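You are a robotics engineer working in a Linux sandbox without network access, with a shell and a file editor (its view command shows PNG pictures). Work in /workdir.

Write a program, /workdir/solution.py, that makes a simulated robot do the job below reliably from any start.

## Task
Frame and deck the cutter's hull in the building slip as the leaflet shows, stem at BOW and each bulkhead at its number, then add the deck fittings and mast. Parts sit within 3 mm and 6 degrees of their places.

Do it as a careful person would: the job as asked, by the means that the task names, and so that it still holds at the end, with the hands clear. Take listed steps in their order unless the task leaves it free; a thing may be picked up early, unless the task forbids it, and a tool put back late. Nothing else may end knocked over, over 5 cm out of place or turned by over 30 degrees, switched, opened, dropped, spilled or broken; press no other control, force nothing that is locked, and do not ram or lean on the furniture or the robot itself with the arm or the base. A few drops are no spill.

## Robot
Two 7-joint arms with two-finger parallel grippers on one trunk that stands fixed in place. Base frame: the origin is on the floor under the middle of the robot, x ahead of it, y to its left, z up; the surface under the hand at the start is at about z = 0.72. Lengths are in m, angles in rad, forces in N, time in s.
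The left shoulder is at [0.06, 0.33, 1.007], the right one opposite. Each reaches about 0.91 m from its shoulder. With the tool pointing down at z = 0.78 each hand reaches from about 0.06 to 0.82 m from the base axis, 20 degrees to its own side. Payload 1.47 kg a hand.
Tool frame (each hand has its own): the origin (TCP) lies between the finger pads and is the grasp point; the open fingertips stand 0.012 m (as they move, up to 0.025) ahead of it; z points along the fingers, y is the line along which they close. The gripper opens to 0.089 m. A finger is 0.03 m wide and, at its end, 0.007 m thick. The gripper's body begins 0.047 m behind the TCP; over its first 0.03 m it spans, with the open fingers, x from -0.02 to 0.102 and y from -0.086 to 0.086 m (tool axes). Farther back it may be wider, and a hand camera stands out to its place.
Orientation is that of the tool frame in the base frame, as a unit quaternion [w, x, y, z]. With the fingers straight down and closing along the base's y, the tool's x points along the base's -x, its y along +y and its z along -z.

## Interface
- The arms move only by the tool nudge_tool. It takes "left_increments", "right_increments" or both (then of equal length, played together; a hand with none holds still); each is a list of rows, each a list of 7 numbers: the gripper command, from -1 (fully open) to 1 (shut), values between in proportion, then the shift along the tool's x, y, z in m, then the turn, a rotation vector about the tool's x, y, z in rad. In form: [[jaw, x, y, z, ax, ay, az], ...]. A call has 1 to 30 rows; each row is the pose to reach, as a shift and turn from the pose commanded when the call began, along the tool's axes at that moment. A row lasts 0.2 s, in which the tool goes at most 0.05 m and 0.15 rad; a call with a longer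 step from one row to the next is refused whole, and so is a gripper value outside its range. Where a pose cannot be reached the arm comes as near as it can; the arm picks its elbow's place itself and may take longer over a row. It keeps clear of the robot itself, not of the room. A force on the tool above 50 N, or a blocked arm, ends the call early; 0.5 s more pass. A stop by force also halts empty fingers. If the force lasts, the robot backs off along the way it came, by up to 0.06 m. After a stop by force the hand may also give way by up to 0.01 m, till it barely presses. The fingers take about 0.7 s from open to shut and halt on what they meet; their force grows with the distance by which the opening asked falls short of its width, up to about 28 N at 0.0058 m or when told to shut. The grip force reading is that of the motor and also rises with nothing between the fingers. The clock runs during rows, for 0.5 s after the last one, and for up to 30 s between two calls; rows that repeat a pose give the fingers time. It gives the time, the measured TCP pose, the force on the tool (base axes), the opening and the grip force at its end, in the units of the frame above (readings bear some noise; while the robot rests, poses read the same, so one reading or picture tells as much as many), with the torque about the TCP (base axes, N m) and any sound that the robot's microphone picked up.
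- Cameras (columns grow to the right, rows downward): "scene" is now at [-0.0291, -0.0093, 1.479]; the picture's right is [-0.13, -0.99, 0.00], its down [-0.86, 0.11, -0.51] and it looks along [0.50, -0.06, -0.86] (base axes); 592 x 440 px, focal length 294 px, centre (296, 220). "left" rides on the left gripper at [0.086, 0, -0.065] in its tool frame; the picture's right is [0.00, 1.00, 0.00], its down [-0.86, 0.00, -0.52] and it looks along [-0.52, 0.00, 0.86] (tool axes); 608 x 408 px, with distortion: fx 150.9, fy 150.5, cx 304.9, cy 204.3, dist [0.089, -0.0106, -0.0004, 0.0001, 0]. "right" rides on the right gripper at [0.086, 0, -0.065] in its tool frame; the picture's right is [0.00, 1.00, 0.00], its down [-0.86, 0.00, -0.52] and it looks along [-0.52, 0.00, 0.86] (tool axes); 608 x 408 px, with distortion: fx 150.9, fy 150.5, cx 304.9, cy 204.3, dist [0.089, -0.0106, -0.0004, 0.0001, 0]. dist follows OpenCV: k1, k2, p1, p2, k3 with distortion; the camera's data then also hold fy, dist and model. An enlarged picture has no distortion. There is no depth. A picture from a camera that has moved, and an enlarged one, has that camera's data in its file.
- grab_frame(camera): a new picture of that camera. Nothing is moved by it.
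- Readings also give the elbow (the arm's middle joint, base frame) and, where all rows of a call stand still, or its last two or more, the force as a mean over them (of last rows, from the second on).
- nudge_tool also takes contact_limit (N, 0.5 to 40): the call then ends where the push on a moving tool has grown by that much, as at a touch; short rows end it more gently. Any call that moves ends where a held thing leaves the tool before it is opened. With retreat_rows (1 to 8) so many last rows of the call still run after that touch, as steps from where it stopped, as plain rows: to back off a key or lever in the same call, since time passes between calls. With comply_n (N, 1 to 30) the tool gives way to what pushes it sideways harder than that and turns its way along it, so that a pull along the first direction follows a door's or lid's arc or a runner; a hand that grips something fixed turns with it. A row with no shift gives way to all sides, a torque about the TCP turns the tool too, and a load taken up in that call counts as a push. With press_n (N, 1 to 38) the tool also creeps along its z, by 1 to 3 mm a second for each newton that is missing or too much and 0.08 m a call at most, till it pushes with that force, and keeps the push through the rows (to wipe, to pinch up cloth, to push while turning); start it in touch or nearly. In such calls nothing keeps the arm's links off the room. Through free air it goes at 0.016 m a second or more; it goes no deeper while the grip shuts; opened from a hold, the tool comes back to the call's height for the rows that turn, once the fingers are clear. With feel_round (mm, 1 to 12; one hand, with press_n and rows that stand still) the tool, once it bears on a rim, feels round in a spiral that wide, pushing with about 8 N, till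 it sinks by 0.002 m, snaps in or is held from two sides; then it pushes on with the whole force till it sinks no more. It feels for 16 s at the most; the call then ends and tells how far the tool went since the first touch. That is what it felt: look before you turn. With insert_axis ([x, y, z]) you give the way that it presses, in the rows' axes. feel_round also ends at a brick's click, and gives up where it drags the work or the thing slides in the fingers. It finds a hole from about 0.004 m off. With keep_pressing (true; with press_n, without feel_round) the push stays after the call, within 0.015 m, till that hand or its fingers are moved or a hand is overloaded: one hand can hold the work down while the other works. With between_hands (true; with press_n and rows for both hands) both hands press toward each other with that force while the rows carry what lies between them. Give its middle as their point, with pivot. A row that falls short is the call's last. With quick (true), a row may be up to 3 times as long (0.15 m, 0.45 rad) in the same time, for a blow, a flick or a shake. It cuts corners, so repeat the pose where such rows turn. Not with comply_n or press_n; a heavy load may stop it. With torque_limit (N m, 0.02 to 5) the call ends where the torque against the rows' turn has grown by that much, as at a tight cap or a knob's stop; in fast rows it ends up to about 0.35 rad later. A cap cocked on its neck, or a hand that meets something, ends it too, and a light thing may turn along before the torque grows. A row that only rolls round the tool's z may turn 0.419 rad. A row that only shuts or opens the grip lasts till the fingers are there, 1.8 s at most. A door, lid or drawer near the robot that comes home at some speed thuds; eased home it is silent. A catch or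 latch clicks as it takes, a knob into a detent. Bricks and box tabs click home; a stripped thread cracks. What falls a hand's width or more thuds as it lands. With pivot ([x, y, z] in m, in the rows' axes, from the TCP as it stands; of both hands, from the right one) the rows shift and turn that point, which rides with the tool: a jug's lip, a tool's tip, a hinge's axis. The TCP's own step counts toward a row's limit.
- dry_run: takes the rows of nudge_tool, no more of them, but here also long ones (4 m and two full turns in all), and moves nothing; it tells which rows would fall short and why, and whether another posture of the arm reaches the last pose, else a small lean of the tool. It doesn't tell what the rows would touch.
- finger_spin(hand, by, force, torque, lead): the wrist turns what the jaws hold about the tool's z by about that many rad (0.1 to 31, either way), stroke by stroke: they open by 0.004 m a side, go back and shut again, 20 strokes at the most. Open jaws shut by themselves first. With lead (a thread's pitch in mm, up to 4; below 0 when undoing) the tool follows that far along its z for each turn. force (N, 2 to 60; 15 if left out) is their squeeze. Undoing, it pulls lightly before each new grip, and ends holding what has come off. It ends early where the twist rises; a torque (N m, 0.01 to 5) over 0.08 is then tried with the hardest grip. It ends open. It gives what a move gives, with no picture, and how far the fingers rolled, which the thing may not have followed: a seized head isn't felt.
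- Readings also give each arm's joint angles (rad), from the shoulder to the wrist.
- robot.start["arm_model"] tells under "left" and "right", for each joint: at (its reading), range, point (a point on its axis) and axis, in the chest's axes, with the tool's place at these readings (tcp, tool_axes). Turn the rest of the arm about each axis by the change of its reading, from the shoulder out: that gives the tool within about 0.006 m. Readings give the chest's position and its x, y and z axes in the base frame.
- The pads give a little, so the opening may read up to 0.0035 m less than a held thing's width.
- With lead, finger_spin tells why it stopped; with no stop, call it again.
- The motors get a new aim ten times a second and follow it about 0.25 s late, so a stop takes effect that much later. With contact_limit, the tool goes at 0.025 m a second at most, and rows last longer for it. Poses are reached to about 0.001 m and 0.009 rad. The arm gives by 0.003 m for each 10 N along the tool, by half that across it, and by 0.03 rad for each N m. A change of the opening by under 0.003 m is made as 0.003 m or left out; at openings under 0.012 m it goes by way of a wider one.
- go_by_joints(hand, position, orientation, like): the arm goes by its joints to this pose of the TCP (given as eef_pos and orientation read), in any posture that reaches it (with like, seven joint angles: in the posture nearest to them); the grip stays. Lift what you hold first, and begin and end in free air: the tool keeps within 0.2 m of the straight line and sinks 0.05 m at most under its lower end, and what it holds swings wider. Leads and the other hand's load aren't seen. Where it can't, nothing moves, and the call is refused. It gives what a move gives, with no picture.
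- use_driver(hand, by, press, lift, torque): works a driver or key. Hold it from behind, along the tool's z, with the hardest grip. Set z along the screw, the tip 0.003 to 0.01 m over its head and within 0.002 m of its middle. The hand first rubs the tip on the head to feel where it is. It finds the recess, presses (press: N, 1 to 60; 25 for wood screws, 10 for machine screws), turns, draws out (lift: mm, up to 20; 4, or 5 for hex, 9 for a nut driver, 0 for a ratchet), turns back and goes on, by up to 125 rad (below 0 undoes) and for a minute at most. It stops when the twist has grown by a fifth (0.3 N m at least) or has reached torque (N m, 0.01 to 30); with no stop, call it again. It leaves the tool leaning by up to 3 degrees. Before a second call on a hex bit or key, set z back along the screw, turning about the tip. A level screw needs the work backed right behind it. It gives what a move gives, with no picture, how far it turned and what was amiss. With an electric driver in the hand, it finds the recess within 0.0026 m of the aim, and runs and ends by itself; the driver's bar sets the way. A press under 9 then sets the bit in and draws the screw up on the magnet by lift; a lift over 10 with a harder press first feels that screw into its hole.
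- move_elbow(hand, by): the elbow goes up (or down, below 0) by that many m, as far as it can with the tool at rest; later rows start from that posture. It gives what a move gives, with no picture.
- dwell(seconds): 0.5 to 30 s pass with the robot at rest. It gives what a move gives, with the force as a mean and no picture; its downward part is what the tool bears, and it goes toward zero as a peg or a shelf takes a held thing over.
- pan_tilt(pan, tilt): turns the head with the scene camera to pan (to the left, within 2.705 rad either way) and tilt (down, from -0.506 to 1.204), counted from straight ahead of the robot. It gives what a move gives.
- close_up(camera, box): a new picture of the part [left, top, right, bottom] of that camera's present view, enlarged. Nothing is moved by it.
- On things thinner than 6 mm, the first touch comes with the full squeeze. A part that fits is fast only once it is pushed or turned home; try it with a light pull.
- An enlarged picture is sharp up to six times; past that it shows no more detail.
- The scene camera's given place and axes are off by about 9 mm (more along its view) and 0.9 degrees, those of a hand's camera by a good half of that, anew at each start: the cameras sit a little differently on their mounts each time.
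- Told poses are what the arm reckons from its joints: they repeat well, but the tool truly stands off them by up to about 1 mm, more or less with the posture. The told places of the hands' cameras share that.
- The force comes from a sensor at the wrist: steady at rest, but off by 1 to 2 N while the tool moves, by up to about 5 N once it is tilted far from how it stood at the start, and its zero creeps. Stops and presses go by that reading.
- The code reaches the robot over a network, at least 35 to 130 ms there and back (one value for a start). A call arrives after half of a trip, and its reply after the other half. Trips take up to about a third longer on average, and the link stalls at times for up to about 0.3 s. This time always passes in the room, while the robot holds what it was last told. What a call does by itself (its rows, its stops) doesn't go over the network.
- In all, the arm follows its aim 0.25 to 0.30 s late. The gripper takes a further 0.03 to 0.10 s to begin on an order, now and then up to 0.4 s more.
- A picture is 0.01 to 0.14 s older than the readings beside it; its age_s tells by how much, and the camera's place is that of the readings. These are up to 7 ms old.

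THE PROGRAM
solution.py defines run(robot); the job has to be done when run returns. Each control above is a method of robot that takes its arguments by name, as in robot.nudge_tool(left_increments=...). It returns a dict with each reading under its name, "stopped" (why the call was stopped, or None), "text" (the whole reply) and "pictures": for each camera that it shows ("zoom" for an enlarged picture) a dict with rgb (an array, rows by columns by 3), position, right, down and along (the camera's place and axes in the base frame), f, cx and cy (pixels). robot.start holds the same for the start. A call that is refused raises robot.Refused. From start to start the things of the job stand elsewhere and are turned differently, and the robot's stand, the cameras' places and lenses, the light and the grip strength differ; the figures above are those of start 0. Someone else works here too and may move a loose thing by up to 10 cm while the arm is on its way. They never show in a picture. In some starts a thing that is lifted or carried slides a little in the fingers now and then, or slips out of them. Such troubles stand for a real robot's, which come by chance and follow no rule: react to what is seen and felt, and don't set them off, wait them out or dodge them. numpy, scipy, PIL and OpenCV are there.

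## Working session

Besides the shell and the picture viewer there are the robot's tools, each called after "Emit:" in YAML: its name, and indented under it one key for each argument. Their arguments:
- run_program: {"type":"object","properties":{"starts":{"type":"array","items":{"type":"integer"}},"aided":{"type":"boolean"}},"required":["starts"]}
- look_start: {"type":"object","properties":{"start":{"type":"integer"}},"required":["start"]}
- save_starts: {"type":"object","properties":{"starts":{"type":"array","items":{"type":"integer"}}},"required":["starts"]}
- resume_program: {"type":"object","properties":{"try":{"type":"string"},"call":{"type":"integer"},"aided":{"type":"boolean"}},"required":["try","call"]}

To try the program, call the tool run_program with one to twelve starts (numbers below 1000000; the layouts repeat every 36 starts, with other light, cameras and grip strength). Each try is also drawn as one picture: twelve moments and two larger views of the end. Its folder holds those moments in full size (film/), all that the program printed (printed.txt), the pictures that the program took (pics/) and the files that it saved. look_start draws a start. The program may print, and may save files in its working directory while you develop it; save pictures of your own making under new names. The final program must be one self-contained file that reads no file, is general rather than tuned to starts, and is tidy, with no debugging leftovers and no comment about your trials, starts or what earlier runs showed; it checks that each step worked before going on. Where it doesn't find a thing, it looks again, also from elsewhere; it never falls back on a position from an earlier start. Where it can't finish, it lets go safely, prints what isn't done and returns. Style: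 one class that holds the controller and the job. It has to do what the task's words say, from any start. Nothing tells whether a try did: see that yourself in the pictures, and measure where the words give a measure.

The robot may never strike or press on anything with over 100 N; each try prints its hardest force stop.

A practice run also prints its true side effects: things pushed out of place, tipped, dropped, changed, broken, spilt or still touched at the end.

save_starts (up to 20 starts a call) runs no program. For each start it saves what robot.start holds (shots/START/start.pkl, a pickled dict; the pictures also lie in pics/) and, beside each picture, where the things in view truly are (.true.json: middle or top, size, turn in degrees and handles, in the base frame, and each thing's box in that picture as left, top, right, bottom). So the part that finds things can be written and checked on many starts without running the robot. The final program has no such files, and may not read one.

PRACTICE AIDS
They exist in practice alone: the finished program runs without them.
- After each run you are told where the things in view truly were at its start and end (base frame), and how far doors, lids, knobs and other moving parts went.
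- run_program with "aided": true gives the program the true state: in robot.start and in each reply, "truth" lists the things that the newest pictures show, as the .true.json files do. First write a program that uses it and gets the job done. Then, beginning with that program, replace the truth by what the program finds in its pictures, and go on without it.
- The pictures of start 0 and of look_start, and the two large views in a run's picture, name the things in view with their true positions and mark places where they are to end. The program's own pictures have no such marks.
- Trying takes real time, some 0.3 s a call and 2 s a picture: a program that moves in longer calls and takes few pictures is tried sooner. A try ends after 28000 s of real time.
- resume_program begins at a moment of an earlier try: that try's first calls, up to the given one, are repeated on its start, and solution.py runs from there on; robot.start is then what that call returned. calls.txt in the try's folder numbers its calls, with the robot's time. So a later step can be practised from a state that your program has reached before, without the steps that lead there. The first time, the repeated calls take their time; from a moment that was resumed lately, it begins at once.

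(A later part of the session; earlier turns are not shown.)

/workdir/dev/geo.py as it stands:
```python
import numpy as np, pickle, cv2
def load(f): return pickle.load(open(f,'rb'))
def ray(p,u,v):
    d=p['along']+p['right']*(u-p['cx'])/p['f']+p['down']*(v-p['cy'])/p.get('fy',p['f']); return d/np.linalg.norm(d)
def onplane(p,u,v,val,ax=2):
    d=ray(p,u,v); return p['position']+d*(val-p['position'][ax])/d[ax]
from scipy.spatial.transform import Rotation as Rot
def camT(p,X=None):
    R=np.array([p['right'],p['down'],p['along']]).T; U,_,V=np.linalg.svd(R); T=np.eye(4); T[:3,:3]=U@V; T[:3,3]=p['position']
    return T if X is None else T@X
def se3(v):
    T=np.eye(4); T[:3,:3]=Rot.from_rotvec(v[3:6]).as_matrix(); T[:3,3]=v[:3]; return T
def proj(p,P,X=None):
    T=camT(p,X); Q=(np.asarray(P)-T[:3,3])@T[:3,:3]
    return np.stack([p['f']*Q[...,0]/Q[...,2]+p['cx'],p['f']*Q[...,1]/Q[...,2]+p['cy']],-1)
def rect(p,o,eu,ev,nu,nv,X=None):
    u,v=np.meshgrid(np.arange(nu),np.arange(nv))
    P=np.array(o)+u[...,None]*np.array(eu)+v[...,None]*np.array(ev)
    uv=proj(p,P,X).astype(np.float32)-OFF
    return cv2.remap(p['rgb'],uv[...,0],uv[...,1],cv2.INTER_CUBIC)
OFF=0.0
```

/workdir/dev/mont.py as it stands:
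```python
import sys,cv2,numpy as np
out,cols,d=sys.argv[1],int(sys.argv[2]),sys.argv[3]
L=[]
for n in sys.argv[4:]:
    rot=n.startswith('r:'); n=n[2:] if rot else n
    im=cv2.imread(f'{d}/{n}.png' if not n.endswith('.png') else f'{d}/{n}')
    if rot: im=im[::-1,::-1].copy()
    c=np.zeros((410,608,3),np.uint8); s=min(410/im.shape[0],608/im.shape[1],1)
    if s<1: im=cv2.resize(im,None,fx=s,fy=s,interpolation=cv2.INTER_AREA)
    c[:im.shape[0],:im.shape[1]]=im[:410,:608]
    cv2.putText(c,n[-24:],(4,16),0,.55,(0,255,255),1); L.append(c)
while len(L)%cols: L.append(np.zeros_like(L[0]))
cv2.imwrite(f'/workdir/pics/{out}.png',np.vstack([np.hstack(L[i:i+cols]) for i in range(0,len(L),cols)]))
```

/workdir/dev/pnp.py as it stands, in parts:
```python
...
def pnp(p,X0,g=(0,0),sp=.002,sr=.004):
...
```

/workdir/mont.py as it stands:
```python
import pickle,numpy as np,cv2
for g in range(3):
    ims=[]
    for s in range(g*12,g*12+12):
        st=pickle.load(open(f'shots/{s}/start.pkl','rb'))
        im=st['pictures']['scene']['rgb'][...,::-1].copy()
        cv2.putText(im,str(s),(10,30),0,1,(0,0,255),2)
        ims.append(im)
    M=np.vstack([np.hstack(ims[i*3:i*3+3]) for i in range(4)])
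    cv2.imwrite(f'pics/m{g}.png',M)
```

```bash
cd /workdir; cat > dev/t1.py <<'E'
import sys,glob; sys.path.insert(0,'/workdir/dev')
from pnp import *
np.set_printoptions(suppress=True,linewidth=200,legacy='1.25')
X=se3(np.array([-1.5,-.5,12.5,5,3,7.72])/1000)
for f in sorted(glob.glob('runs/006_start0/[0-9]*.pkl')):
    p=load(f); Xp,x,e=pnp(p,X)
    print(f.split('/')[-1][:-4].ljust(10),(Xp[:3,3]*1000).round(2),(Rot.from_matrix(Xp[:3,:3]).as_rotvec()*1000).round(1),round(e,3),p['f'],p['cx'],p['cy'],p['position'],p['age_s'])
E
python3 dev/t1.py; python3 dev/mont.py a 2 runs/006_start0 01_a 05_a_w 06_a_f raw
```

```text
00_a       [-0.84  0.03 12.76] [ 4.  -0.9  6.9] 0.074 326.9 303.7 389.7 [ 0.3329 -0.0502  0.9449] 0.039
01_a       [-1.13 -0.12 12.95] [5.3 0.  7.1] 0.079 326.9 303.7 389.7 [ 0.3331 -0.0507  0.9453] 0.029
02_a       [-0.84 -0.37 12.74] [ 3.7 -0.9  6.5] 0.077 326.9 303.7 389.7 [ 0.3331 -0.0507  0.9453] 0.032
03_a_s     [-2.27 -0.5  12.88] [3.9 4.2 9.7] 0.049 632.5 303.6 654.8 [ 0.3331 -0.0507  0.9453] 0.025
04_a_s     [-2.02 -0.45 12.36] [2.4 2.2 9. ] 0.019 1077.5 336.5 1227.3 [ 0.3331 -0.0507  0.9453] 0.028
05_a_w     [-0.42 -0.76 12.34] [ 0.6 -2.2  5.5] 0.098 214.5 305.0 263.7 [ 0.3331 -0.0507  0.9453] 0.041
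06_a_f     [-0.57 -0.34 12.27] [ 1.4 -1.4  6.1] 0.122 167.6 304.8 204.7 [ 0.3331 -0.0507  0.9453] 0.034
07_rep     [-0.78 -0.27 13.02] [ 5.  -0.2  6.4] 0.078 326.9 303.7 389.7 [ 0.3336 -0.0512  0.9453] 0.014
08_rep     [-0.82 -0.45 12.94] [ 4.1 -0.2  6.4] 0.083 326.9 303.7 389.7 [ 0.3331 -0.0508  0.9453] 0.023
09_rep     [-0.72 -0.42 12.95] [ 3.9 -0.7  6. ] 0.082 326.9 303.7 389.7 [ 0.3334 -0.0507  0.9453] 0.023
10_rep     [-0.81 -0.39 13.03] [ 4.2 -0.4  6.2] 0.081 326.9 303.7 389.7 [ 0.3336 -0.051   0.9453] 0.04
11_rep     [-0.76 -0.56 12.86] [ 3.4 -0.2  6.2] 0.075 326.9 303.7 389.7 [ 0.3333 -0.0507  0.9449] 0.026
12_y       [-0.76 -1.08 12.26] [ 0.6 -0.9  5.8] 0.083 326.9 303.7 389.7 [ 0.3335 -0.1004  0.9447] 0.014
13_y       [-0.56 -1.11 12.52] [ 1.8 -1.5  5.6] 0.068 326.9 303.7 389.7 [ 0.3335 -0.1506  0.9449] 0.014
14_y       [-0.56 -0.85 12.54] [ 3.2 -1.5  5.6] 0.08 326.9 303.7 389.7 [ 0.3331 -0.2001  0.9446] 0.025
15_yaw45   [-0.58 -0.38 12.81] [ 2.1 -0.1  6.6] 0.06 326.9 303.7 389.7 [ 0.2985 -0.039   0.9447] 0.032
16_yaw90   [-0.23 -0.25 12.71] [2.2 0.8 6.6] 0.068 326.9 303.7 389.7 [ 0.36   -0.0137  0.9446] 0.015
17_yaw135  [ 0.53 -0.49 13.  ] [ 2.  -0.9  6.4] 0.082 326.9 303.7 389.7 [ 0.4208 -0.0391  0.945 ] 0.045
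18_yaw180  [-0.01 -1.93 12.01] [-2.6  2.3  7.2] 0.113 326.9 303.7 389.7 [ 0.446  -0.1007  0.9453] 0.028
19_yaw225  [-0.65 -0.93 12.65] [4.4 3.9 9. ] 0.076 326.9 303.7 389.7 [ 0.4208 -0.1616  0.9451] 0.021
20_yaw270  [-0.26 -0.61 12.57] [5.9 1.1 6.7] 0.075 326.9 303.7 389.7 [ 0.3597 -0.1873  0.9446] 0.038
21_tilt270 [-0.94 -1.53 12.46] [3.3 2.8 8.3] 0.081 326.9 303.7 389.7 [ 0.3604 -0.2046  0.9071] 0.037
22_tilt270 [-0.4  -0.62 12.21] [4.4 2.  7.7] 0.092 323.5 303.7 291.0 [ 0.3601 -0.1542  0.9736] 0.034
23_tilt180 [-0.41 -1.23 11.94] [0.1 1.6 7.8] 0.088 326.9 303.7 389.7 [ 0.4649 -0.1012  0.9062] 0.045
24_tilt180 [ 0.04 -1.28 12.25] [-1.3  2.8  7.7] 0.105 323.5 303.7 291.0 [ 0.4145 -0.1007  0.9731] 0.018
25_tilt90  [ 0.16 -1.   12.84] [ 0.9 -0.9  5.8] 0.071 326.9 303.7 389.7 [0.3598 0.0045 0.9068] 0.042
26_tilt90  [ 0.38 -0.59 12.23] [ 0.1 -1.   6.1] 0.085 323.5 303.7 291.0 [ 0.3601 -0.0461  0.9731] 0.016
27_pos     [ 0.49 -0.62 13.26] [ 0.9 -0.6  6.3] 0.066 326.9 303.7 389.7 [0.4006 0.1857 0.9448] 0.013
28_pos     [ 0.48 -0.12 13.63] [ 2.6 -1.   6.1] 0.058 326.9 303.7 389.7 [0.5202 0.1854 0.9449] 0.023
29_pos     [ 0.01  0.01 13.02] [ 3.4 -1.1  6.5] 0.078 326.9 303.7 389.7 [ 0.5203 -0.0135  0.9455] 0.014
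30_pos     [-0.24  0.21 13.11] [ 5.9 -1.1  6.3] 0.074 326.9 303.7 389.7 [ 0.4503 -0.2134  0.9454] 0.028
31_pos     [-0.4  -0.51 12.46] [3.2 0.7 6.1] 0.068 326.9 303.7 389.7 [ 0.3006 -0.2135  0.945 ] 0.014
32_pos     [-0.67 -1.19 12.19] [-0.6  0.2  6.2] 0.057 326.9 303.7 389.7 [ 0.3001 -0.363   0.9459] 0.036
```

View /workdir/pics/a.png

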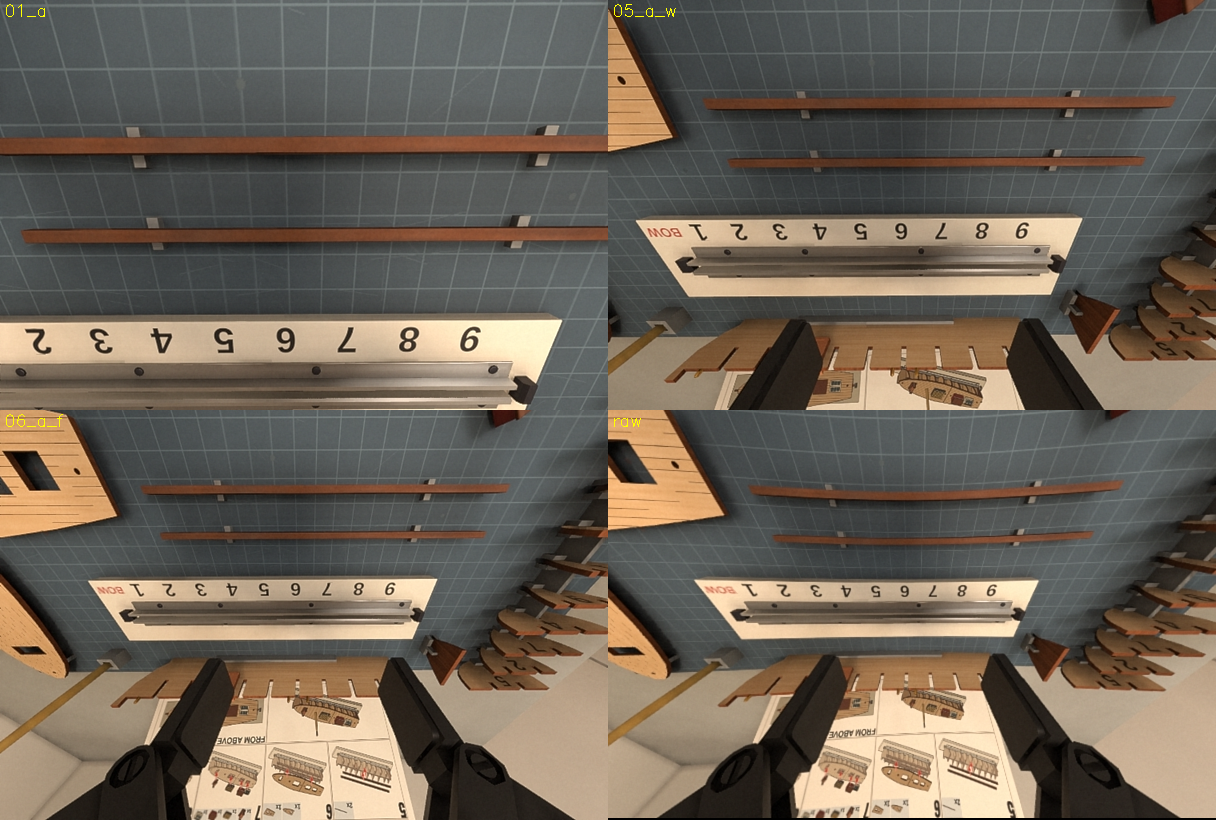

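```bash
cd /workdir; cat > dev/ortho.py <<'E'
import sys; sys.path.insert(0,'/workdir/dev')
from geo import *
import geo; geo.OFF=0.5
def ortho(files,o,eu,ev,ur,vr,ppm=4,tick=10):
    """o origin, eu/ev unit axes; ur, vr ranges in mm (v grows upward)"""
    o,eu,ev=map(lambda a:np.array(a,float),(o,eu,ev))
    nu,nv=int((ur[1]-ur[0])*ppm),int((vr[1]-vr[0])*ppm)
    o0=o+eu*ur[0]/1000+ev*vr[1]/1000
    best=np.full((nv,nu),1e9); out=np.zeros((nv,nu,3),np.uint8)
    u,v=np.meshgrid(np.arange(nu),np.arange(nv)); P=o0+u[...,None]*eu/1000/ppm-v[...,None]*ev/1000/ppm
    for f in files:
        p=load(f) if isinstance(f,str) else f
        uv=proj(p,P,p.get('X')).astype(np.float32)-.5
        im=cv2.remap(p['rgb'],uv[...,0],uv[...,1],cv2.INTER_CUBIC)
        d=np.maximum(abs(uv[...,0]-304)/304,abs(uv[...,1]-205)/205); ok=(d<1)&(d<best); out[ok]=im[ok]; best[ok]=d[ok]
    out=cv2.copyMakeBorder(np.ascontiguousarray(out[...,::-1]),0,16,28,0,cv2.BORDER_CONSTANT)
    for a in range(int(np.ceil(ur[0]/tick))*tick,ur[1],tick):
        x=int(28+(a-ur[0])*ppm); cv2.putText(out,str(a),(x-10,nv+12),0,.33,(0,255,255),1)
        for b in range(int(np.ceil(vr[0]/tick))*tick,vr[1]+1,tick):
            y=int((vr[1]-b)*ppm); cv2.circle(out,(x,y),1,(0,255,0),-1)
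    for b in range(int(np.ceil(vr[0]/tick))*tick,vr[1]+1,tick): cv2.putText(out,str(b),(0,int((vr[1]-b)*ppm)+4),0,.33,(0,255,255),1)
    return out
def stack(L,name):
    w=max(l.shape[1] for l in L); cv2.imwrite('/workdir/pics/'+name+'.png',np.vstack([cv2.copyMakeBorder(l,0,4,0,w-l.shape[1],cv2.BORDER_CONSTANT) for l in L]))
def side(L):
    h=max(l.shape[0] for l in L); return np.hstack([cv2.copyMakeBorder(l,0,h-l.shape[0],0,4,cv2.BORDER_CONSTANT) for l in L])
E
python3 -c "
import sys; sys.path.insert(0,'dev')
from ortho import *
F=lambda *n:[f'runs/005_start0/{x}.pkl' for x in n]
a=ortho(F('keel0','keel1','keel2','keel3'),[.5455,-.105,.729],[0,-1,0],[0,0,1],(-200,200),(-5,90))
b=ortho(F('slip0','slip1','slip2'),[.455,-.105,.741],[0,-1,0],[1,0,0],(-205,215),(-35,55),3.8)
c=ortho(F('aft0'),[.307,-.303,.746],[0,-1,0],[1,0,0],(-80,80),(-58,58))
d=ortho(F('fore0','fore1'),[.462,-.462,.746],[1,0,0],[0,1,0],(-118,118),(-60,60))
e=ortho(F('bulk0'),[.2835,.245,.729],[0,-1,0],[0,0,1],(-55,55),(-5,60),6)
stack([a,b,side([c,d]),e],'a')
"
```

```text
(no output)
```

View /workdir/pics/a.png

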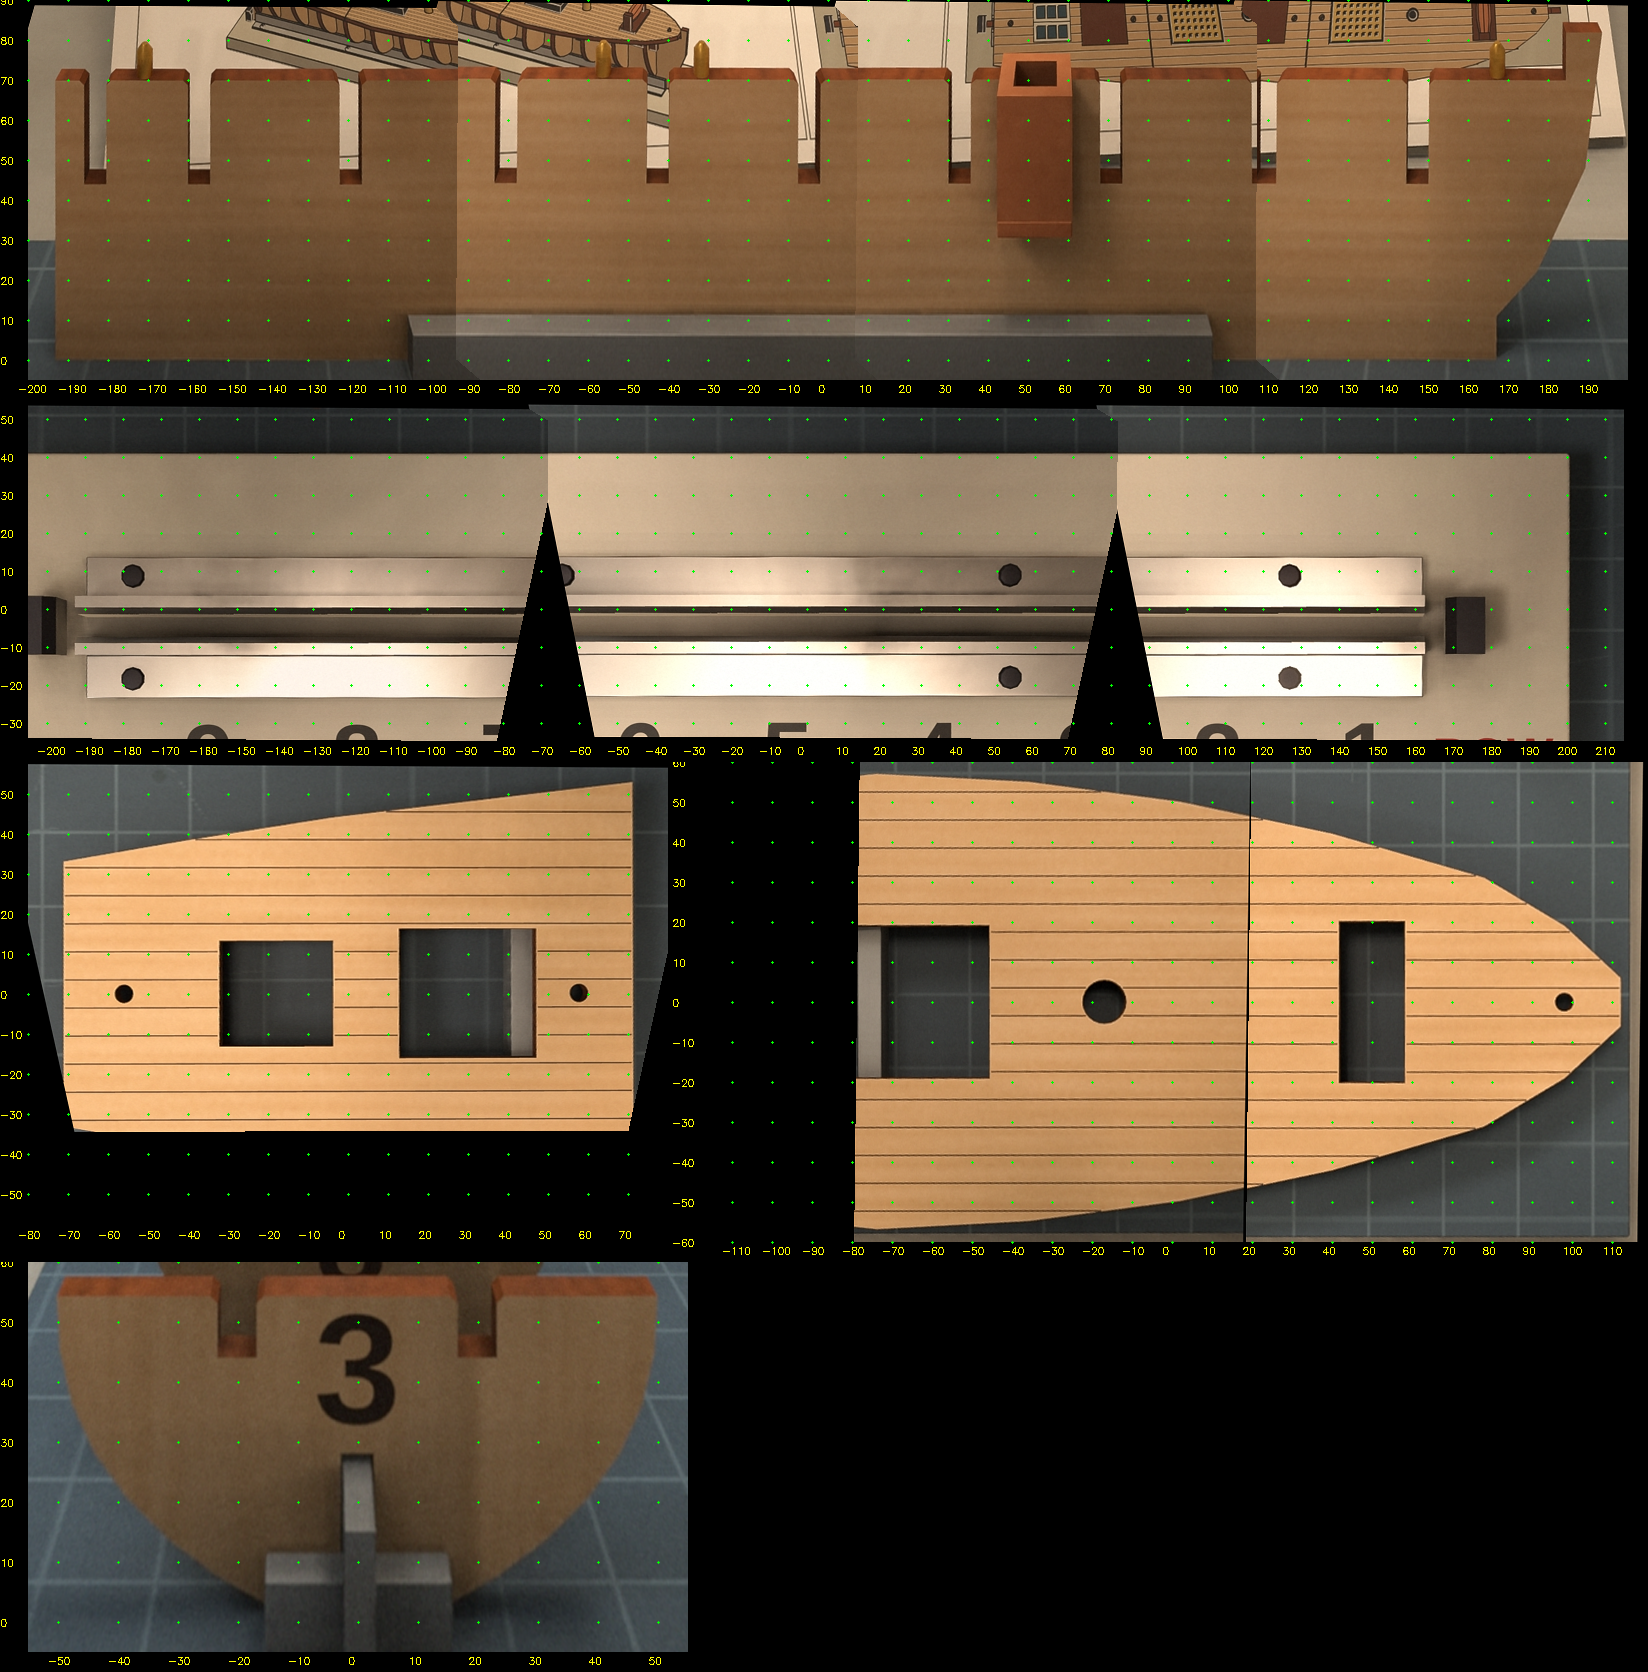

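```bash
cd /workdir
mkdir -p src; cat > src/a_geom.py <<'E'
from types import SimpleNamespace

import cv2
import numpy as np
from scipy.optimize import least_squares
from scipy.spatial.transform import Rotation

MM = 0.001
DEG = np.pi / 180
UP = np.array([0.0, 0.0, 1.0])


# ---------------------------------------------------------------- poses

def pose(position=(0, 0, 0), rotation=None):
    T = np.eye(4)
    T[:3, 3] = position
    if rotation is not None:
        T[:3, :3] = rotation
    return T


def shift(x=0.0, y=0.0, z=0.0):
    return pose((x, y, z))


def turn(x=0.0, y=0.0, z=0.0):
    return pose(rotation=Rotation.from_rotvec([x, y, z]).as_matrix())


def from_vector(v):
    """The pose with shift v[:3] and rotation vector v[3:]."""
    return shift(*v[:3]) @ turn(*v[3:])


def to_vector(T):
    return np.r_[T[:3, 3], Rotation.from_matrix(T[:3, :3]).as_rotvec()]


def inv(T):
    return pose(-T[:3, :3].T @ T[:3, 3], T[:3, :3].T)


def apply(T, points):
    return np.asarray(points) @ T[:3, :3].T + T[:3, 3]


def unit(v):
    return v / np.maximum(np.linalg.norm(v, axis=-1, keepdims=True), 1e-12)


def yaw_of(T):
    return np.arctan2(T[1, 0] - T[0, 1], T[0, 0] + T[1, 1])


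def gap(A, B):
    """Distance and angle between two poses."""
    v = to_vector(inv(A) @ B)
    return np.linalg.norm(v[:3]), np.linalg.norm(v[3:])


# ---------------------------------------------------------------- solid models (given in mm)

PLANES = {"x": (1, 2, 0), "y": (0, 2, 1), "z": (0, 1, 2)}
CELL = 0.25


def rectangle(u0, u1, v0, v1):
    return [(u0, v0), (u1, v0), (u1, v1), (u0, v1)]


def circle(u, v, radius, corners=20):
    angles = np.arange(corners) * 2 * np.pi / corners
    return list(zip(u + radius * np.cos(angles), v + radius * np.sin(angles)))


def mirrored(half):
    """A whole outline from the half of it on the positive side of its first coordinate."""
    return list(half) + [(-u, v) for u, v in reversed(half) if u > 0]


def prism(axis, outline, low, high, colour, rim=None, holes=(), edges=True):
    """An outline with holes, drawn out along an axis. Its sides have the colour rim."""
    loops = []
    for k, loop in enumerate([outline, *holes]):
        loop = np.array(loop, float)
        area = np.sum(loop[:, 0] * np.roll(loop[:, 1], -1) - loop[:, 1] * np.roll(loop[:, 0], -1))
        loops.append(loop if (area > 0) == (k == 0) else loop[::-1])
    corner = np.r_[loops[0].min(0), low]
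    far = np.r_[loops[0].max(0), high]
    mask = np.zeros(np.ceil((far - corner)[1::-1] / CELL).astype(int) + 1, np.uint8)
    cv2.fillPoly(mask, [np.round((loop - corner[:2]) / CELL).astype(np.int32) for loop in loops], 1)
    mask = cv2.erode(mask, np.ones((3, 3)), borderValue=0)
    return SimpleNamespace(axes=np.eye(3)[list(PLANES[axis])], loops=loops, corner=corner, far=far,
                           mask=mask, colour=colour, rim=rim or colour, edges=edges)


def box(x0, x1, y0, y1, z0, z1, colour, **more):
    return prism("z", rectangle(x0, x1, y0, y1), z0, z1, colour, **more)


def prism_edges(solid):
    """Rows of: both ends, and the normal and breadth of the two faces that meet there."""
    rows = []
    low, high = solid.corner[2], solid.far[2]
    for loop in solid.loops:
        along = np.roll(loop, -1, 0) - loop
        length = np.linalg.norm(along, axis=1)
        normal = np.c_[unit(along)[:, ::-1] * (1, -1), np.zeros(len(loop))]
        for k, (a, b) in enumerate(zip(loop, loop + along)):
            rows.append([(*a, low), (*b, low), -UP, normal[k], 50, high - low])
            rows.append([(*a, high), (*b, high), UP, normal[k], 50, high - low])
            rows.append([(*a, low), (*a, high), normal[k - 1], normal[k], length[k - 1], length[k]])
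    return [np.r_[(np.array(row[:4]) @ solid.axes).ravel(), row[4:]] for row in rows]


def model(solids, marks=()):
    """A part made of prisms and of printed patches, each given as (corners, normal, colour)."""
    rows = [row for solid in solids if solid.edges for row in prism_edges(solid)]
    for corners, normal, _ in marks:
        rows += [np.r_[a, b, normal, normal, 50, 50] for a, b in zip(corners, np.roll(corners, -1, 0))]
    rows = np.array(rows)
    length = np.linalg.norm(rows[:, 3:6] - rows[:, :3], axis=1)
    count = np.where(length < 0.6, 0, np.ceil(np.minimum(length / 1.5, 2.2 * np.sqrt(length)))).astype(int)
    edge = np.repeat(np.arange(len(rows)), count)
    fraction = np.concatenate([(np.arange(n) + 0.75) / (n + 0.5) for n in count])
    start, end = rows[edge, :3], rows[edge, 3:6]
    normals = rows[edge, 6:12].reshape(-1, 2, 3)
    bend = np.sum(normals[:, 0] * normals[:, 1], 1)
    points = (start + (end - start) * fraction[:, None]) * MM
    corners = np.vstack([np.c_[s.loops[0], np.full(len(s.loops[0]), w)] @ s.axes
                         for s in solids for w in (s.corner[2], s.far[2])]) * MM
    return SimpleNamespace(solids=solids, marks=marks, points=points, tangents=unit(end - start),
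                           normals=normals, breadths=rows[edge, 12:] * MM, corners=corners,
                           rounded=(bend > 0.85) & (bend < 0.99999), rows=rows, edge=edge, fraction=fraction)


def hidden(points, eye, bodies):
    """Which points lie in, or from the eye behind, one of the bodies, given as (model, pose)."""
    result = np.zeros(len(points), bool)
    steps = np.linspace(0.02, 0.98, 14)[:, None, None]
    for shape, T in bodies:
        local, local_eye = apply(inv(T), points) / MM, apply(inv(T), eye) / MM
        for solid in shape.solids:
            start = local @ solid.axes.T
            ray = solid.axes @ local_eye - start
            ray[np.abs(ray) < 1e-9] = 1e-9
            inset = min(0.2, (solid.far[2] - solid.corner[2]) / 4)
            a, b = (solid.corner + inset - start) / ray, (solid.far - inset - start) / ray
            enter = np.maximum(np.minimum(a, b).max(1), 0)
            leave = np.minimum(np.maximum(a, b).min(1), 1)
            k = np.flatnonzero((enter < leave) & ~result)
            if len(k):
                t = enter[k, None] + steps * (leave - enter)[k, None]
                cell = np.round((start[k, :2] + t * ray[k, :2] - solid.corner[:2]) / CELL).astype(int)
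                result[k] = solid.mask[cell[..., 1], cell[..., 0]].any(0)
    return result
E
cat > src/c_vision.py <<'E'


# ---------------------------------------------------------------- fitting models to pictures

def project(view, points):
    """Pixels and depths of points of the base frame."""
    local = apply(inv(view.camera), points)
    depth = np.maximum(local[..., 2], 1e-4)
    return view.f * local[..., :2] / depth[..., None] + view.centre, depth


def in_picture(view, pixels, margin):
    size = np.array(view.image.shape[1::-1])
    return np.all((pixels >= margin) & (pixels <= size - 1 - margin), axis=-1)


def visible_edges(view, shape, T, others, most=700):
    """Indices of the edge points of a model that show as a clean line in a view."""
    eye = view.camera[:3, 3]
    points = apply(T, shape.points)
    pixels, depth = project(view, points)
    sight = unit(apply(inv(T), eye) - shape.points)
    facing = np.einsum("nkd,nd->nk", shape.normals, sight)
    breadth = facing * shape.breadths * (view.f / depth)[:, None]
    front = breadth > 0.7
    sliver = (front & (breadth < 3.0)).any(1)
    outline = (facing[:, 0] > 0) != (facing[:, 1] > 0)
    lengthwise = np.abs(np.sum(shape.tangents * sight, 1)) > 0.96
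    keep = np.where(shape.rounded, outline, front.any(1) & ~sliver) & ~lengthwise
    index = np.flatnonzero(keep & in_picture(view, pixels, 4) & (depth > 0.02))
    index = index[~hidden(points[index], eye, [(shape, T), *others, *view.fingers])]
    if len(index) > most:
        index = index[np.linspace(0, len(index) - 1, most).astype(int)]
    return index


def edge_profiles(view, shape, T, index, reach):
    """For edge points: the edge strength across each, out to reach (m), and how many
    pixels the point goes across for each unit of a small shift and turn of the model."""
    local = shape.points[index]
    points = apply(T, local)
    pixels, depth = project(view, points)
    along = unit(project(view, points + 1e-4 * shape.tangents[index] @ T[:3, :3].T)[0] - pixels)
    across = along[:, ::-1] * (1, -1)
    slope = np.c_[across * view.f, -np.sum(across * (pixels - view.centre), 1)] / depth[:, None]
    slope = slope @ view.camera[:3, :3].T @ T[:3, :3]
    radius = int(np.clip(reach * view.f / np.median(depth), 4, 70))
    offsets = np.arange(-radius - 1, radius + 2)[None, :, None]
    colours = 0
    for slide in (-1.5, 0, 1.5):
        grid = ((pixels + slide * along)[:, None] + offsets * across[:, None]).astype(np.float32)
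        colours = colours + cv2.remap(view.image, grid, None, cv2.INTER_LINEAR,
                                      borderMode=cv2.BORDER_REPLICATE) / 3
    strength = np.linalg.norm(colours[:, 2:] - colours[:, :-2], axis=2) / 2
    return strength, np.c_[slope, np.cross(local, slope)], radius, across, pixels


def edge_peaks(strength, radius, keep=6):
    """Places (pixels from the middle) and weights of the strongest edges in each profile."""
    before, middle, after = strength[:, :-2], strength[:, 1:-1], strength[:, 2:]
    height = np.where((middle >= before) & (middle > after), middle, 0)
    fine = 0.5 * (before - after) / np.minimum(before - 2 * middle + after, -1e-9)
    order = np.argsort(-height, axis=1)[:, :keep]
    place = order + 1 - radius + np.clip(np.take_along_axis(fine, order, 1), -0.5, 0.5)
    return place, edge_weight(np.take_along_axis(height, order, 1))


def edge_weight(strength):
    return strength ** 2 / (strength ** 2 + 0.022 ** 2)


def search(views, shape, T, spread, others):
    """The pose near T, within about 2.5 times the spread, whose edges lie best on the pictures'."""
    size = np.abs(shape.points).max(0)
    lever = np.r_[1, 1, 1, max(size[1:]), max(size[::2]), max(size[:2])]
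    reach = 2.5 * np.linalg.norm(spread * lever)
    tables = []
    for view in views:
        index = visible_edges(view, shape, T, others, 350)
        if len(index) > 5:
            strength, slope, radius, _, _ = edge_profiles(view, shape, T, index, reach)
            weight = edge_weight(strength).astype(np.float32)
            tables.append((weight - cv2.blur(weight, (21, 1)), slope, radius))
    random = np.random.default_rng(0)
    trials = np.r_[np.zeros((1, 6)), random.uniform(-2.5, 2.5, (3000, 6))] * spread
    for blur in (2.5, 1.8, 1.2, 0.8):
        score = -0.002 * np.sum((trials / spread) ** 2, 1)
        for weight, slope, radius in tables:
            soft = cv2.GaussianBlur(weight, (0, 0), blur, sigmaY=0.01) * np.sqrt(blur)
            column = np.clip(np.round(trials @ slope.T + radius), 0, 2 * radius).astype(int)
            score = score + soft[np.arange(len(soft)), column].mean(1) / len(tables)
        best = trials[np.argsort(-score)[:30]]
        trials = np.r_[best, np.repeat(best, 40, 0) + random.normal(size=(1200, 6)) * spread * blur / 7]
    return T @ from_vector(best[0])


def fit(views, shape, guess, spread, others=(), wide=True):
    """Fit a model's edges to pictures. The spread tells how far off the guess may be (shifts
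    and turns, in the model's axes). Gives the pose, its information matrix, and the share of
    the model's edge points that lie on an edge."""
    spread = np.asarray(spread, float)
    T = search(views, shape, guess, spread, others) if wide else guess
    prior = np.diag(1 / spread ** 2)
    for widths in ((5, 3.5, 2.5), (2.5, 1.8, 1.2), (1.2, 0.9, 0.7, 0.7)):
        places, weights, slopes = [], [], []
        for view in views:
            index = visible_edges(view, shape, T, others)
            if len(index) > 5:
                strength, slope, radius, _, _ = edge_profiles(view, shape, T, index, 0)
                place, weight = edge_peaks(strength, radius)
                places.append(place), weights.append(weight), slopes.append(slope)
        if not places:
            return SimpleNamespace(pose=guess, information=prior, share=0.0, count=0)
        place, weight, slope = map(np.concatenate, (places, weights, slopes))
        step, strayed = np.zeros(6), to_vector(inv(guess) @ T)
        for width in widths:
            miss = place - (slope @ step)[:, None]
            claim = weight * np.exp(-0.5 * (miss / width) ** 2)
            claim /= claim.sum(1, keepdims=True) + 0.25
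            trust = min(1.0, 60 / len(slope)) / (0.6 * width) ** 2
            information = trust * (slope.T * claim.sum(1)) @ slope + prior
            pull = trust * slope.T @ np.sum(claim * miss, 1) - prior @ (strayed + step)
            step = step + np.linalg.solve(information, pull)
        T = T @ from_vector(step)
    miss = place - (slope @ step)[:, None]
    share = np.mean(np.max(weight * (np.abs(miss) < 1.0), 1))
    return SimpleNamespace(pose=T, information=information, share=share, count=len(slope))


def make_view(picture, correction, fingers=()):
    axes = np.array([picture["right"], picture["down"], picture["along"]]).T
    told = pose(picture["position"], Rotation.from_matrix(axes).as_matrix())
    image = cv2.GaussianBlur(np.log(picture["rgb"].astype(np.float32) + 25), (0, 0), 0.7)
    return SimpleNamespace(image=image, rgb=picture["rgb"], told=told, camera=told @ correction, f=picture["f"],
                           centre=np.array([picture["cx"], picture["cy"]]) - 0.5, fingers=fingers)
E
cat > dev/shapes0.py <<'E'
D=dict(slotw=2.7,ch=1.2,slotz=44,top=70,stern=-180,foot=180,footz=11,b1x=190.5,b1z=23,b2x=202,b2z=48,headx=206,headz=80,head0=197,ts=-170,s9=-144,pitch=38,
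  mx=65,mhx=8,mhy=9,mz0=40,mz1=70,mi=5,pinr=2,pinz=76,
  bx0=-200,bx1=213,by0=-45,by1=45.5,bz=12,fl=18.2,flx=175,flz=1.5,ri=2.8,ro=7,rt=4.6,rz=14,rc=11,st0=180.5,st1=183,st2=189,sty=7,stz=16,stc=12,sr=3,sy=13.5,szz=3,sx0=-163,sx1=-50,sx2=67,sx3=140)
def keel(D):
    d=SimpleNamespace(**D)
    out=[(d.stern,d.top),(d.stern,0),(d.foot,0),(d.foot,d.footz),(d.b1x,d.b1z),(d.b2x,d.b2z),(d.headx,d.headz),(d.head0,d.headz),(d.head0,d.top)]
    for x in [d.s9+d.pitch*i for i in range(8,-1,-1)]+[d.ts]:
        w,c=d.slotw,d.ch
        out+=[(x+w+c,d.top),(x+w,d.top-c),(x+w,d.slotz),(x-w,d.slotz),(x-w,d.top-c),(x-w-c,d.top)]
    S=[prism('y',out,-2.5,2.5,'ply','edge'),box(d.mx-d.mhx,d.mx+d.mhx,-d.mhy,d.mhy,d.mz0,d.mz1,'edge',holes=[rectangle(d.mx-d.mi,d.mx+d.mi,-d.mi,d.mi)])]
    S+=[prism('z',circle(x,0,d.pinr),d.top,d.pinz,'brass',edges=False) for x in(-158,-43,-19,180)]
    return model(S)
def slip(D):
    d=SimpleNamespace(**D)
    S=[box(d.bx0,d.bx1,d.by0,d.by1,-d.bz,0,'white')]; M=[]
    for s in(1,-1):
        S.append(prism('x',[(s*y,z) for y,z in[(d.ri,0),(d.fl,0),(d.fl,d.flz),(d.ro,d.flz),(d.ro,d.rz),(d.rt,d.rz),(d.ri,d.rc)]],-d.flx,d.flx,'metal'))
        S.append(prism('y',[(s*x,z) for x,z in[(d.st0,0),(d.st2,0),(d.st2,d.stz),(d.st1,d.stz),(d.st0,d.stc)]],-d.sty,d.sty,'black'))
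        for x in(d.sx0,d.sx1,d.sx2,d.sx3): S.append(prism('z',circle(x,s*d.sy,d.sr,12),d.flz,d.szz,'black'))
    return model(S)
E
cat > dev/lib.py <<'E'
import sys,glob,pickle,time
for f in ['src/a_geom.py','src/c_vision.py']: exec(open('/workdir/'+f).read())
np.set_printoptions(suppress=True,linewidth=200,precision=4,legacy='1.25')
def load(f): return pickle.load(open(f,'rb'))
def draw(view,items,others=(),scale=1):
    im=np.ascontiguousarray(view.rgb[...,::-1]).copy()
    if scale!=1: im=cv2.resize(im,None,fx=scale,fy=scale,interpolation=cv2.INTER_CUBIC)
    for shape,T in items:
        k=visible_edges(view,shape,T,[o for o in list(others)+list(items) if o[0] is not shape or o[1] is not T],3000)
        for u,v in (project(view,apply(T,shape.points[k]))[0]+.5)*scale-.5: cv2.circle(im,(int(u*16),int(v*16)),12,(0,255,0),-1,cv2.LINE_AA,4)
    return im
def sheet(L,name,cols=2):
    h=max(l.shape[0] for l in L); w=max(l.shape[1] for l in L)
    L=[cv2.copyMakeBorder(l,0,h-l.shape[0],0,w-l.shape[1],cv2.BORDER_CONSTANT) for l in L]
    while len(L)%cols: L.append(np.zeros_like(L[0]))
    cv2.imwrite(f'/workdir/pics/{name}.png',np.vstack([np.hstack(L[i:i+cols]) for i in range(0,len(L),cols)]))
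def dimfit(build,D,free,groups,iters=8,verbose=True,radius=(10,8,6,5,4,4,4,4),pspread=(.002,.002,.002,.01,.01,.01),dsig=3.,others=(),vsig=None):
    """groups: list of [views, T]; fits dims + one pose per group (+ per view shift)"""
    D=dict(D); D0=dict(D); T0=[g[1].copy() for g in groups]; nf=len(free)
    views=[(gi,v) for gi,g in enumerate(groups) for v in g[0]]; c0=[v.camera.copy() for _,v in views]
    n=nf+6*len(groups)+(6*len(views) if vsig is not None else 0)
    for it in range(iters):
        sh=build(D); dP=[]
        for k in free:
            s2=build({**D,k:D[k]+.02}); r=s2.rows[sh.edge]; dP.append(((r[:,:3]+(r[:,3:6]-r[:,:3])*sh.fraction[:,None])*MM-sh.points)/.02)
        dP=np.array(dP).reshape(nf,len(sh.points),3); J=[];PL=[];W=[]
        for vi,(gi,v) in enumerate(views):
            T=groups[gi][1]; k=visible_edges(v,sh,T,others,1500)
            if len(k)<5: continue
            R=radius[min(it,len(radius)-1)]
            dep=np.median(project(v,apply(T,sh.points[k]))[1])
            st,sl,rad,_,_=edge_profiles(v,sh,T,k,R*dep/v.f); pl,w=edge_peaks(st,rad)
            j=np.zeros((len(k),n)); j[:,:nf]=np.einsum('fnd,nd->nf',dP[:,k],sl[:,:3]); j[:,nf+6*gi:nf+6*gi+6]=sl
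            if vsig is not None:
                A=inv(v.camera)@T; s3=sl[:,:3]@A[:3,:3].T; pc=apply(A,sh.points[k]); o=nf+6*len(groups)+6*vi
                j[:,o:o+6]=-np.c_[s3,np.cross(pc,s3)]
            J.append(j);PL.append(pl);W.append(w)
        J,PL,W=map(np.concatenate,(J,PL,W))
        sig=np.r_[np.full(nf,dsig),np.tile(pspread,len(groups)),np.tile(vsig,len(views)) if vsig is not None else []]
        cur=np.r_[[D[k]-D0[k] for k in free],np.concatenate([to_vector(inv(a)@g[1]) for a,g in zip(T0,groups)]),np.concatenate([to_vector(inv(c)@v.camera) for c,(_,v) in zip(c0,views)]) if vsig is not None else []]
        x=np.zeros(n)
        for wd in np.linspace(R/2.2,max(R/5,.7),4):
            miss=PL-(J@x)[:,None]; cl=W*np.exp(-.5*(miss/wd)**2); cl/=cl.sum(1,keepdims=True)+.25
            tr=.1/(.6*wd)**2; H=tr*(J.T*cl.sum(1))@J+np.diag(1/sig**2)
            x=x+np.linalg.solve(H,tr*J.T@(cl*miss).sum(1)-(cur+x)/sig**2)
        for i,k in enumerate(free): D[k]+=x[i]
        for gi,g in enumerate(groups): g[1]=g[1]@from_vector(x[nf+6*gi:nf+6*gi+6])
        if vsig is not None:
            for vi,(_,v) in enumerate(views): o=nf+6*len(groups)+6*vi; v.camera=v.camera@from_vector(x[o:o+6])
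    sd=np.sqrt(np.diag(np.linalg.inv(H)))
    if verbose:
        print(' '.join(f'{k}={D[k]:.2f}({sd[i]:.2f})' for i,k in enumerate(free)))
        print('share',np.mean(np.max(W*(abs(miss)<1),1)).round(2),'rms',np.sqrt((cl*miss**2).sum()/cl.sum()).round(2))
    return D
E
cat > dev/t2.py <<'E'
exec(open('/workdir/dev/lib.py').read()); exec(open('/workdir/dev/shapes0.py').read())
def V(n): p=load(f'runs/005_start0/{n}.pkl'); return make_view(p,p['X'])
vs=[V(n) for n in 'keel0 keel1 keel2 keel3 keeltop0 keeltop1 keeltop2 keeltop3'.split()]
K=shift(.548,-.092,.729)@turn(z=-np.pi/2)
g=[[vs,K]]
rack=model([box(-118,82,-7,7,0,10,'grey')])
D=dimfit(keel,D,'slotw ch slotz top foot footz b1x b1z b2x b2z headx headz head0 ts s9 pitch mx mhx mhy mz0 mz1 mi'.split(),g,vsig=[.0005]*3+[.003]*3,others=[(rack,K)])
print(to_vector(inv(K)@g[0][1]))
L=[draw(vs[i],[(keel(D),g[0][1])]) for i in(2,3)]
vs=[V(n) for n in 'slip0 slip1 slip2 slipend0 slipend1 slipend2'.split()]
X=from_vector(np.array([-.5,-.6,12.6,3,0,6.5])/1000)
w=[make_view(load(f),X) for f in sorted(glob.glob('runs/006_start0/[0-9]*.pkl')) if f.split('/')[-1][:2] in '05 13 14 16 17 18 19 20 22 24 26 27 28 29 30'.split()]
S=shift(.4505,-.092,.741)@turn(z=-np.pi/2); g=[[vs+w,S]]
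D=dimfit(slip,D,'bx0 bx1 by0 by1 bz fl flx flz ri ro rt rz rc st0 st1 st2 sty stz stc sr sy szz sx0 sx1 sx2 sx3'.split(),g,vsig=[.0005]*3+[.003]*3,radius=(14,12,10,8,6,5,4,4,4,4),iters=10)
print(to_vector(inv(S)@g[0][1]))
L+=[draw(v,[(slip(D),g[0][1])]) for v in (vs[0],vs[3],vs[5],w[5])]
sheet(L,'a')
E
time python3 dev/t2.py
```

```text
slotw=2.78(0.02) ch=1.19(0.03) slotz=43.81(0.20) top=69.77(0.24) foot=180.03(0.57) footz=10.89(0.59) b1x=190.20(0.88) b1z=22.13(1.17) b2x=201.94(0.63) b2z=47.55(1.02) headx=206.30(0.57) headz=79.19(0.29) head0=197.30(0.55) ts=-170.03(0.09) s9=-144.05(0.13) pitch=38.01(0.05) mx=64.97(0.37) mhx=9.04(0.04) mhy=9.08(0.06) mz0=39.84(0.26) mz1=69.80(0.25) mi=5.33(0.04)
share 0.92 rms 0.43
[ 0.0001  0.0001  0.0003 -0.0049  0.0005 -0.0002]
bx0=-196.85(0.25) bx1=213.02(0.28) by0=-45.02(0.08) by1=44.80(0.09) bz=13.37(0.31) fl=17.88(0.04) flx=175.05(0.21) flz=2.09(0.09) ri=2.71(0.04) ro=7.07(0.02) rt=4.23(0.02) rz=13.48(0.09) rc=10.28(0.29) st0=180.52(0.22) st1=183.00(0.22) st2=188.02(0.23) sty=6.90(0.04) stz=13.14(0.12) stc=10.01(0.15) sr=2.84(0.03) sy=13.00(0.04) szz=3.49(0.12) sx0=-163.07(0.21) sx1=-48.95(0.20) sx2=64.87(0.17) sx3=140.94(0.19)
share 0.84 rms 0.52
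[-0.0004 -0.0004  0.0036  0.0052  0.0024  0.0005]
real	0m6.723s
user	0m8.564s
sys	0m0.303s
```

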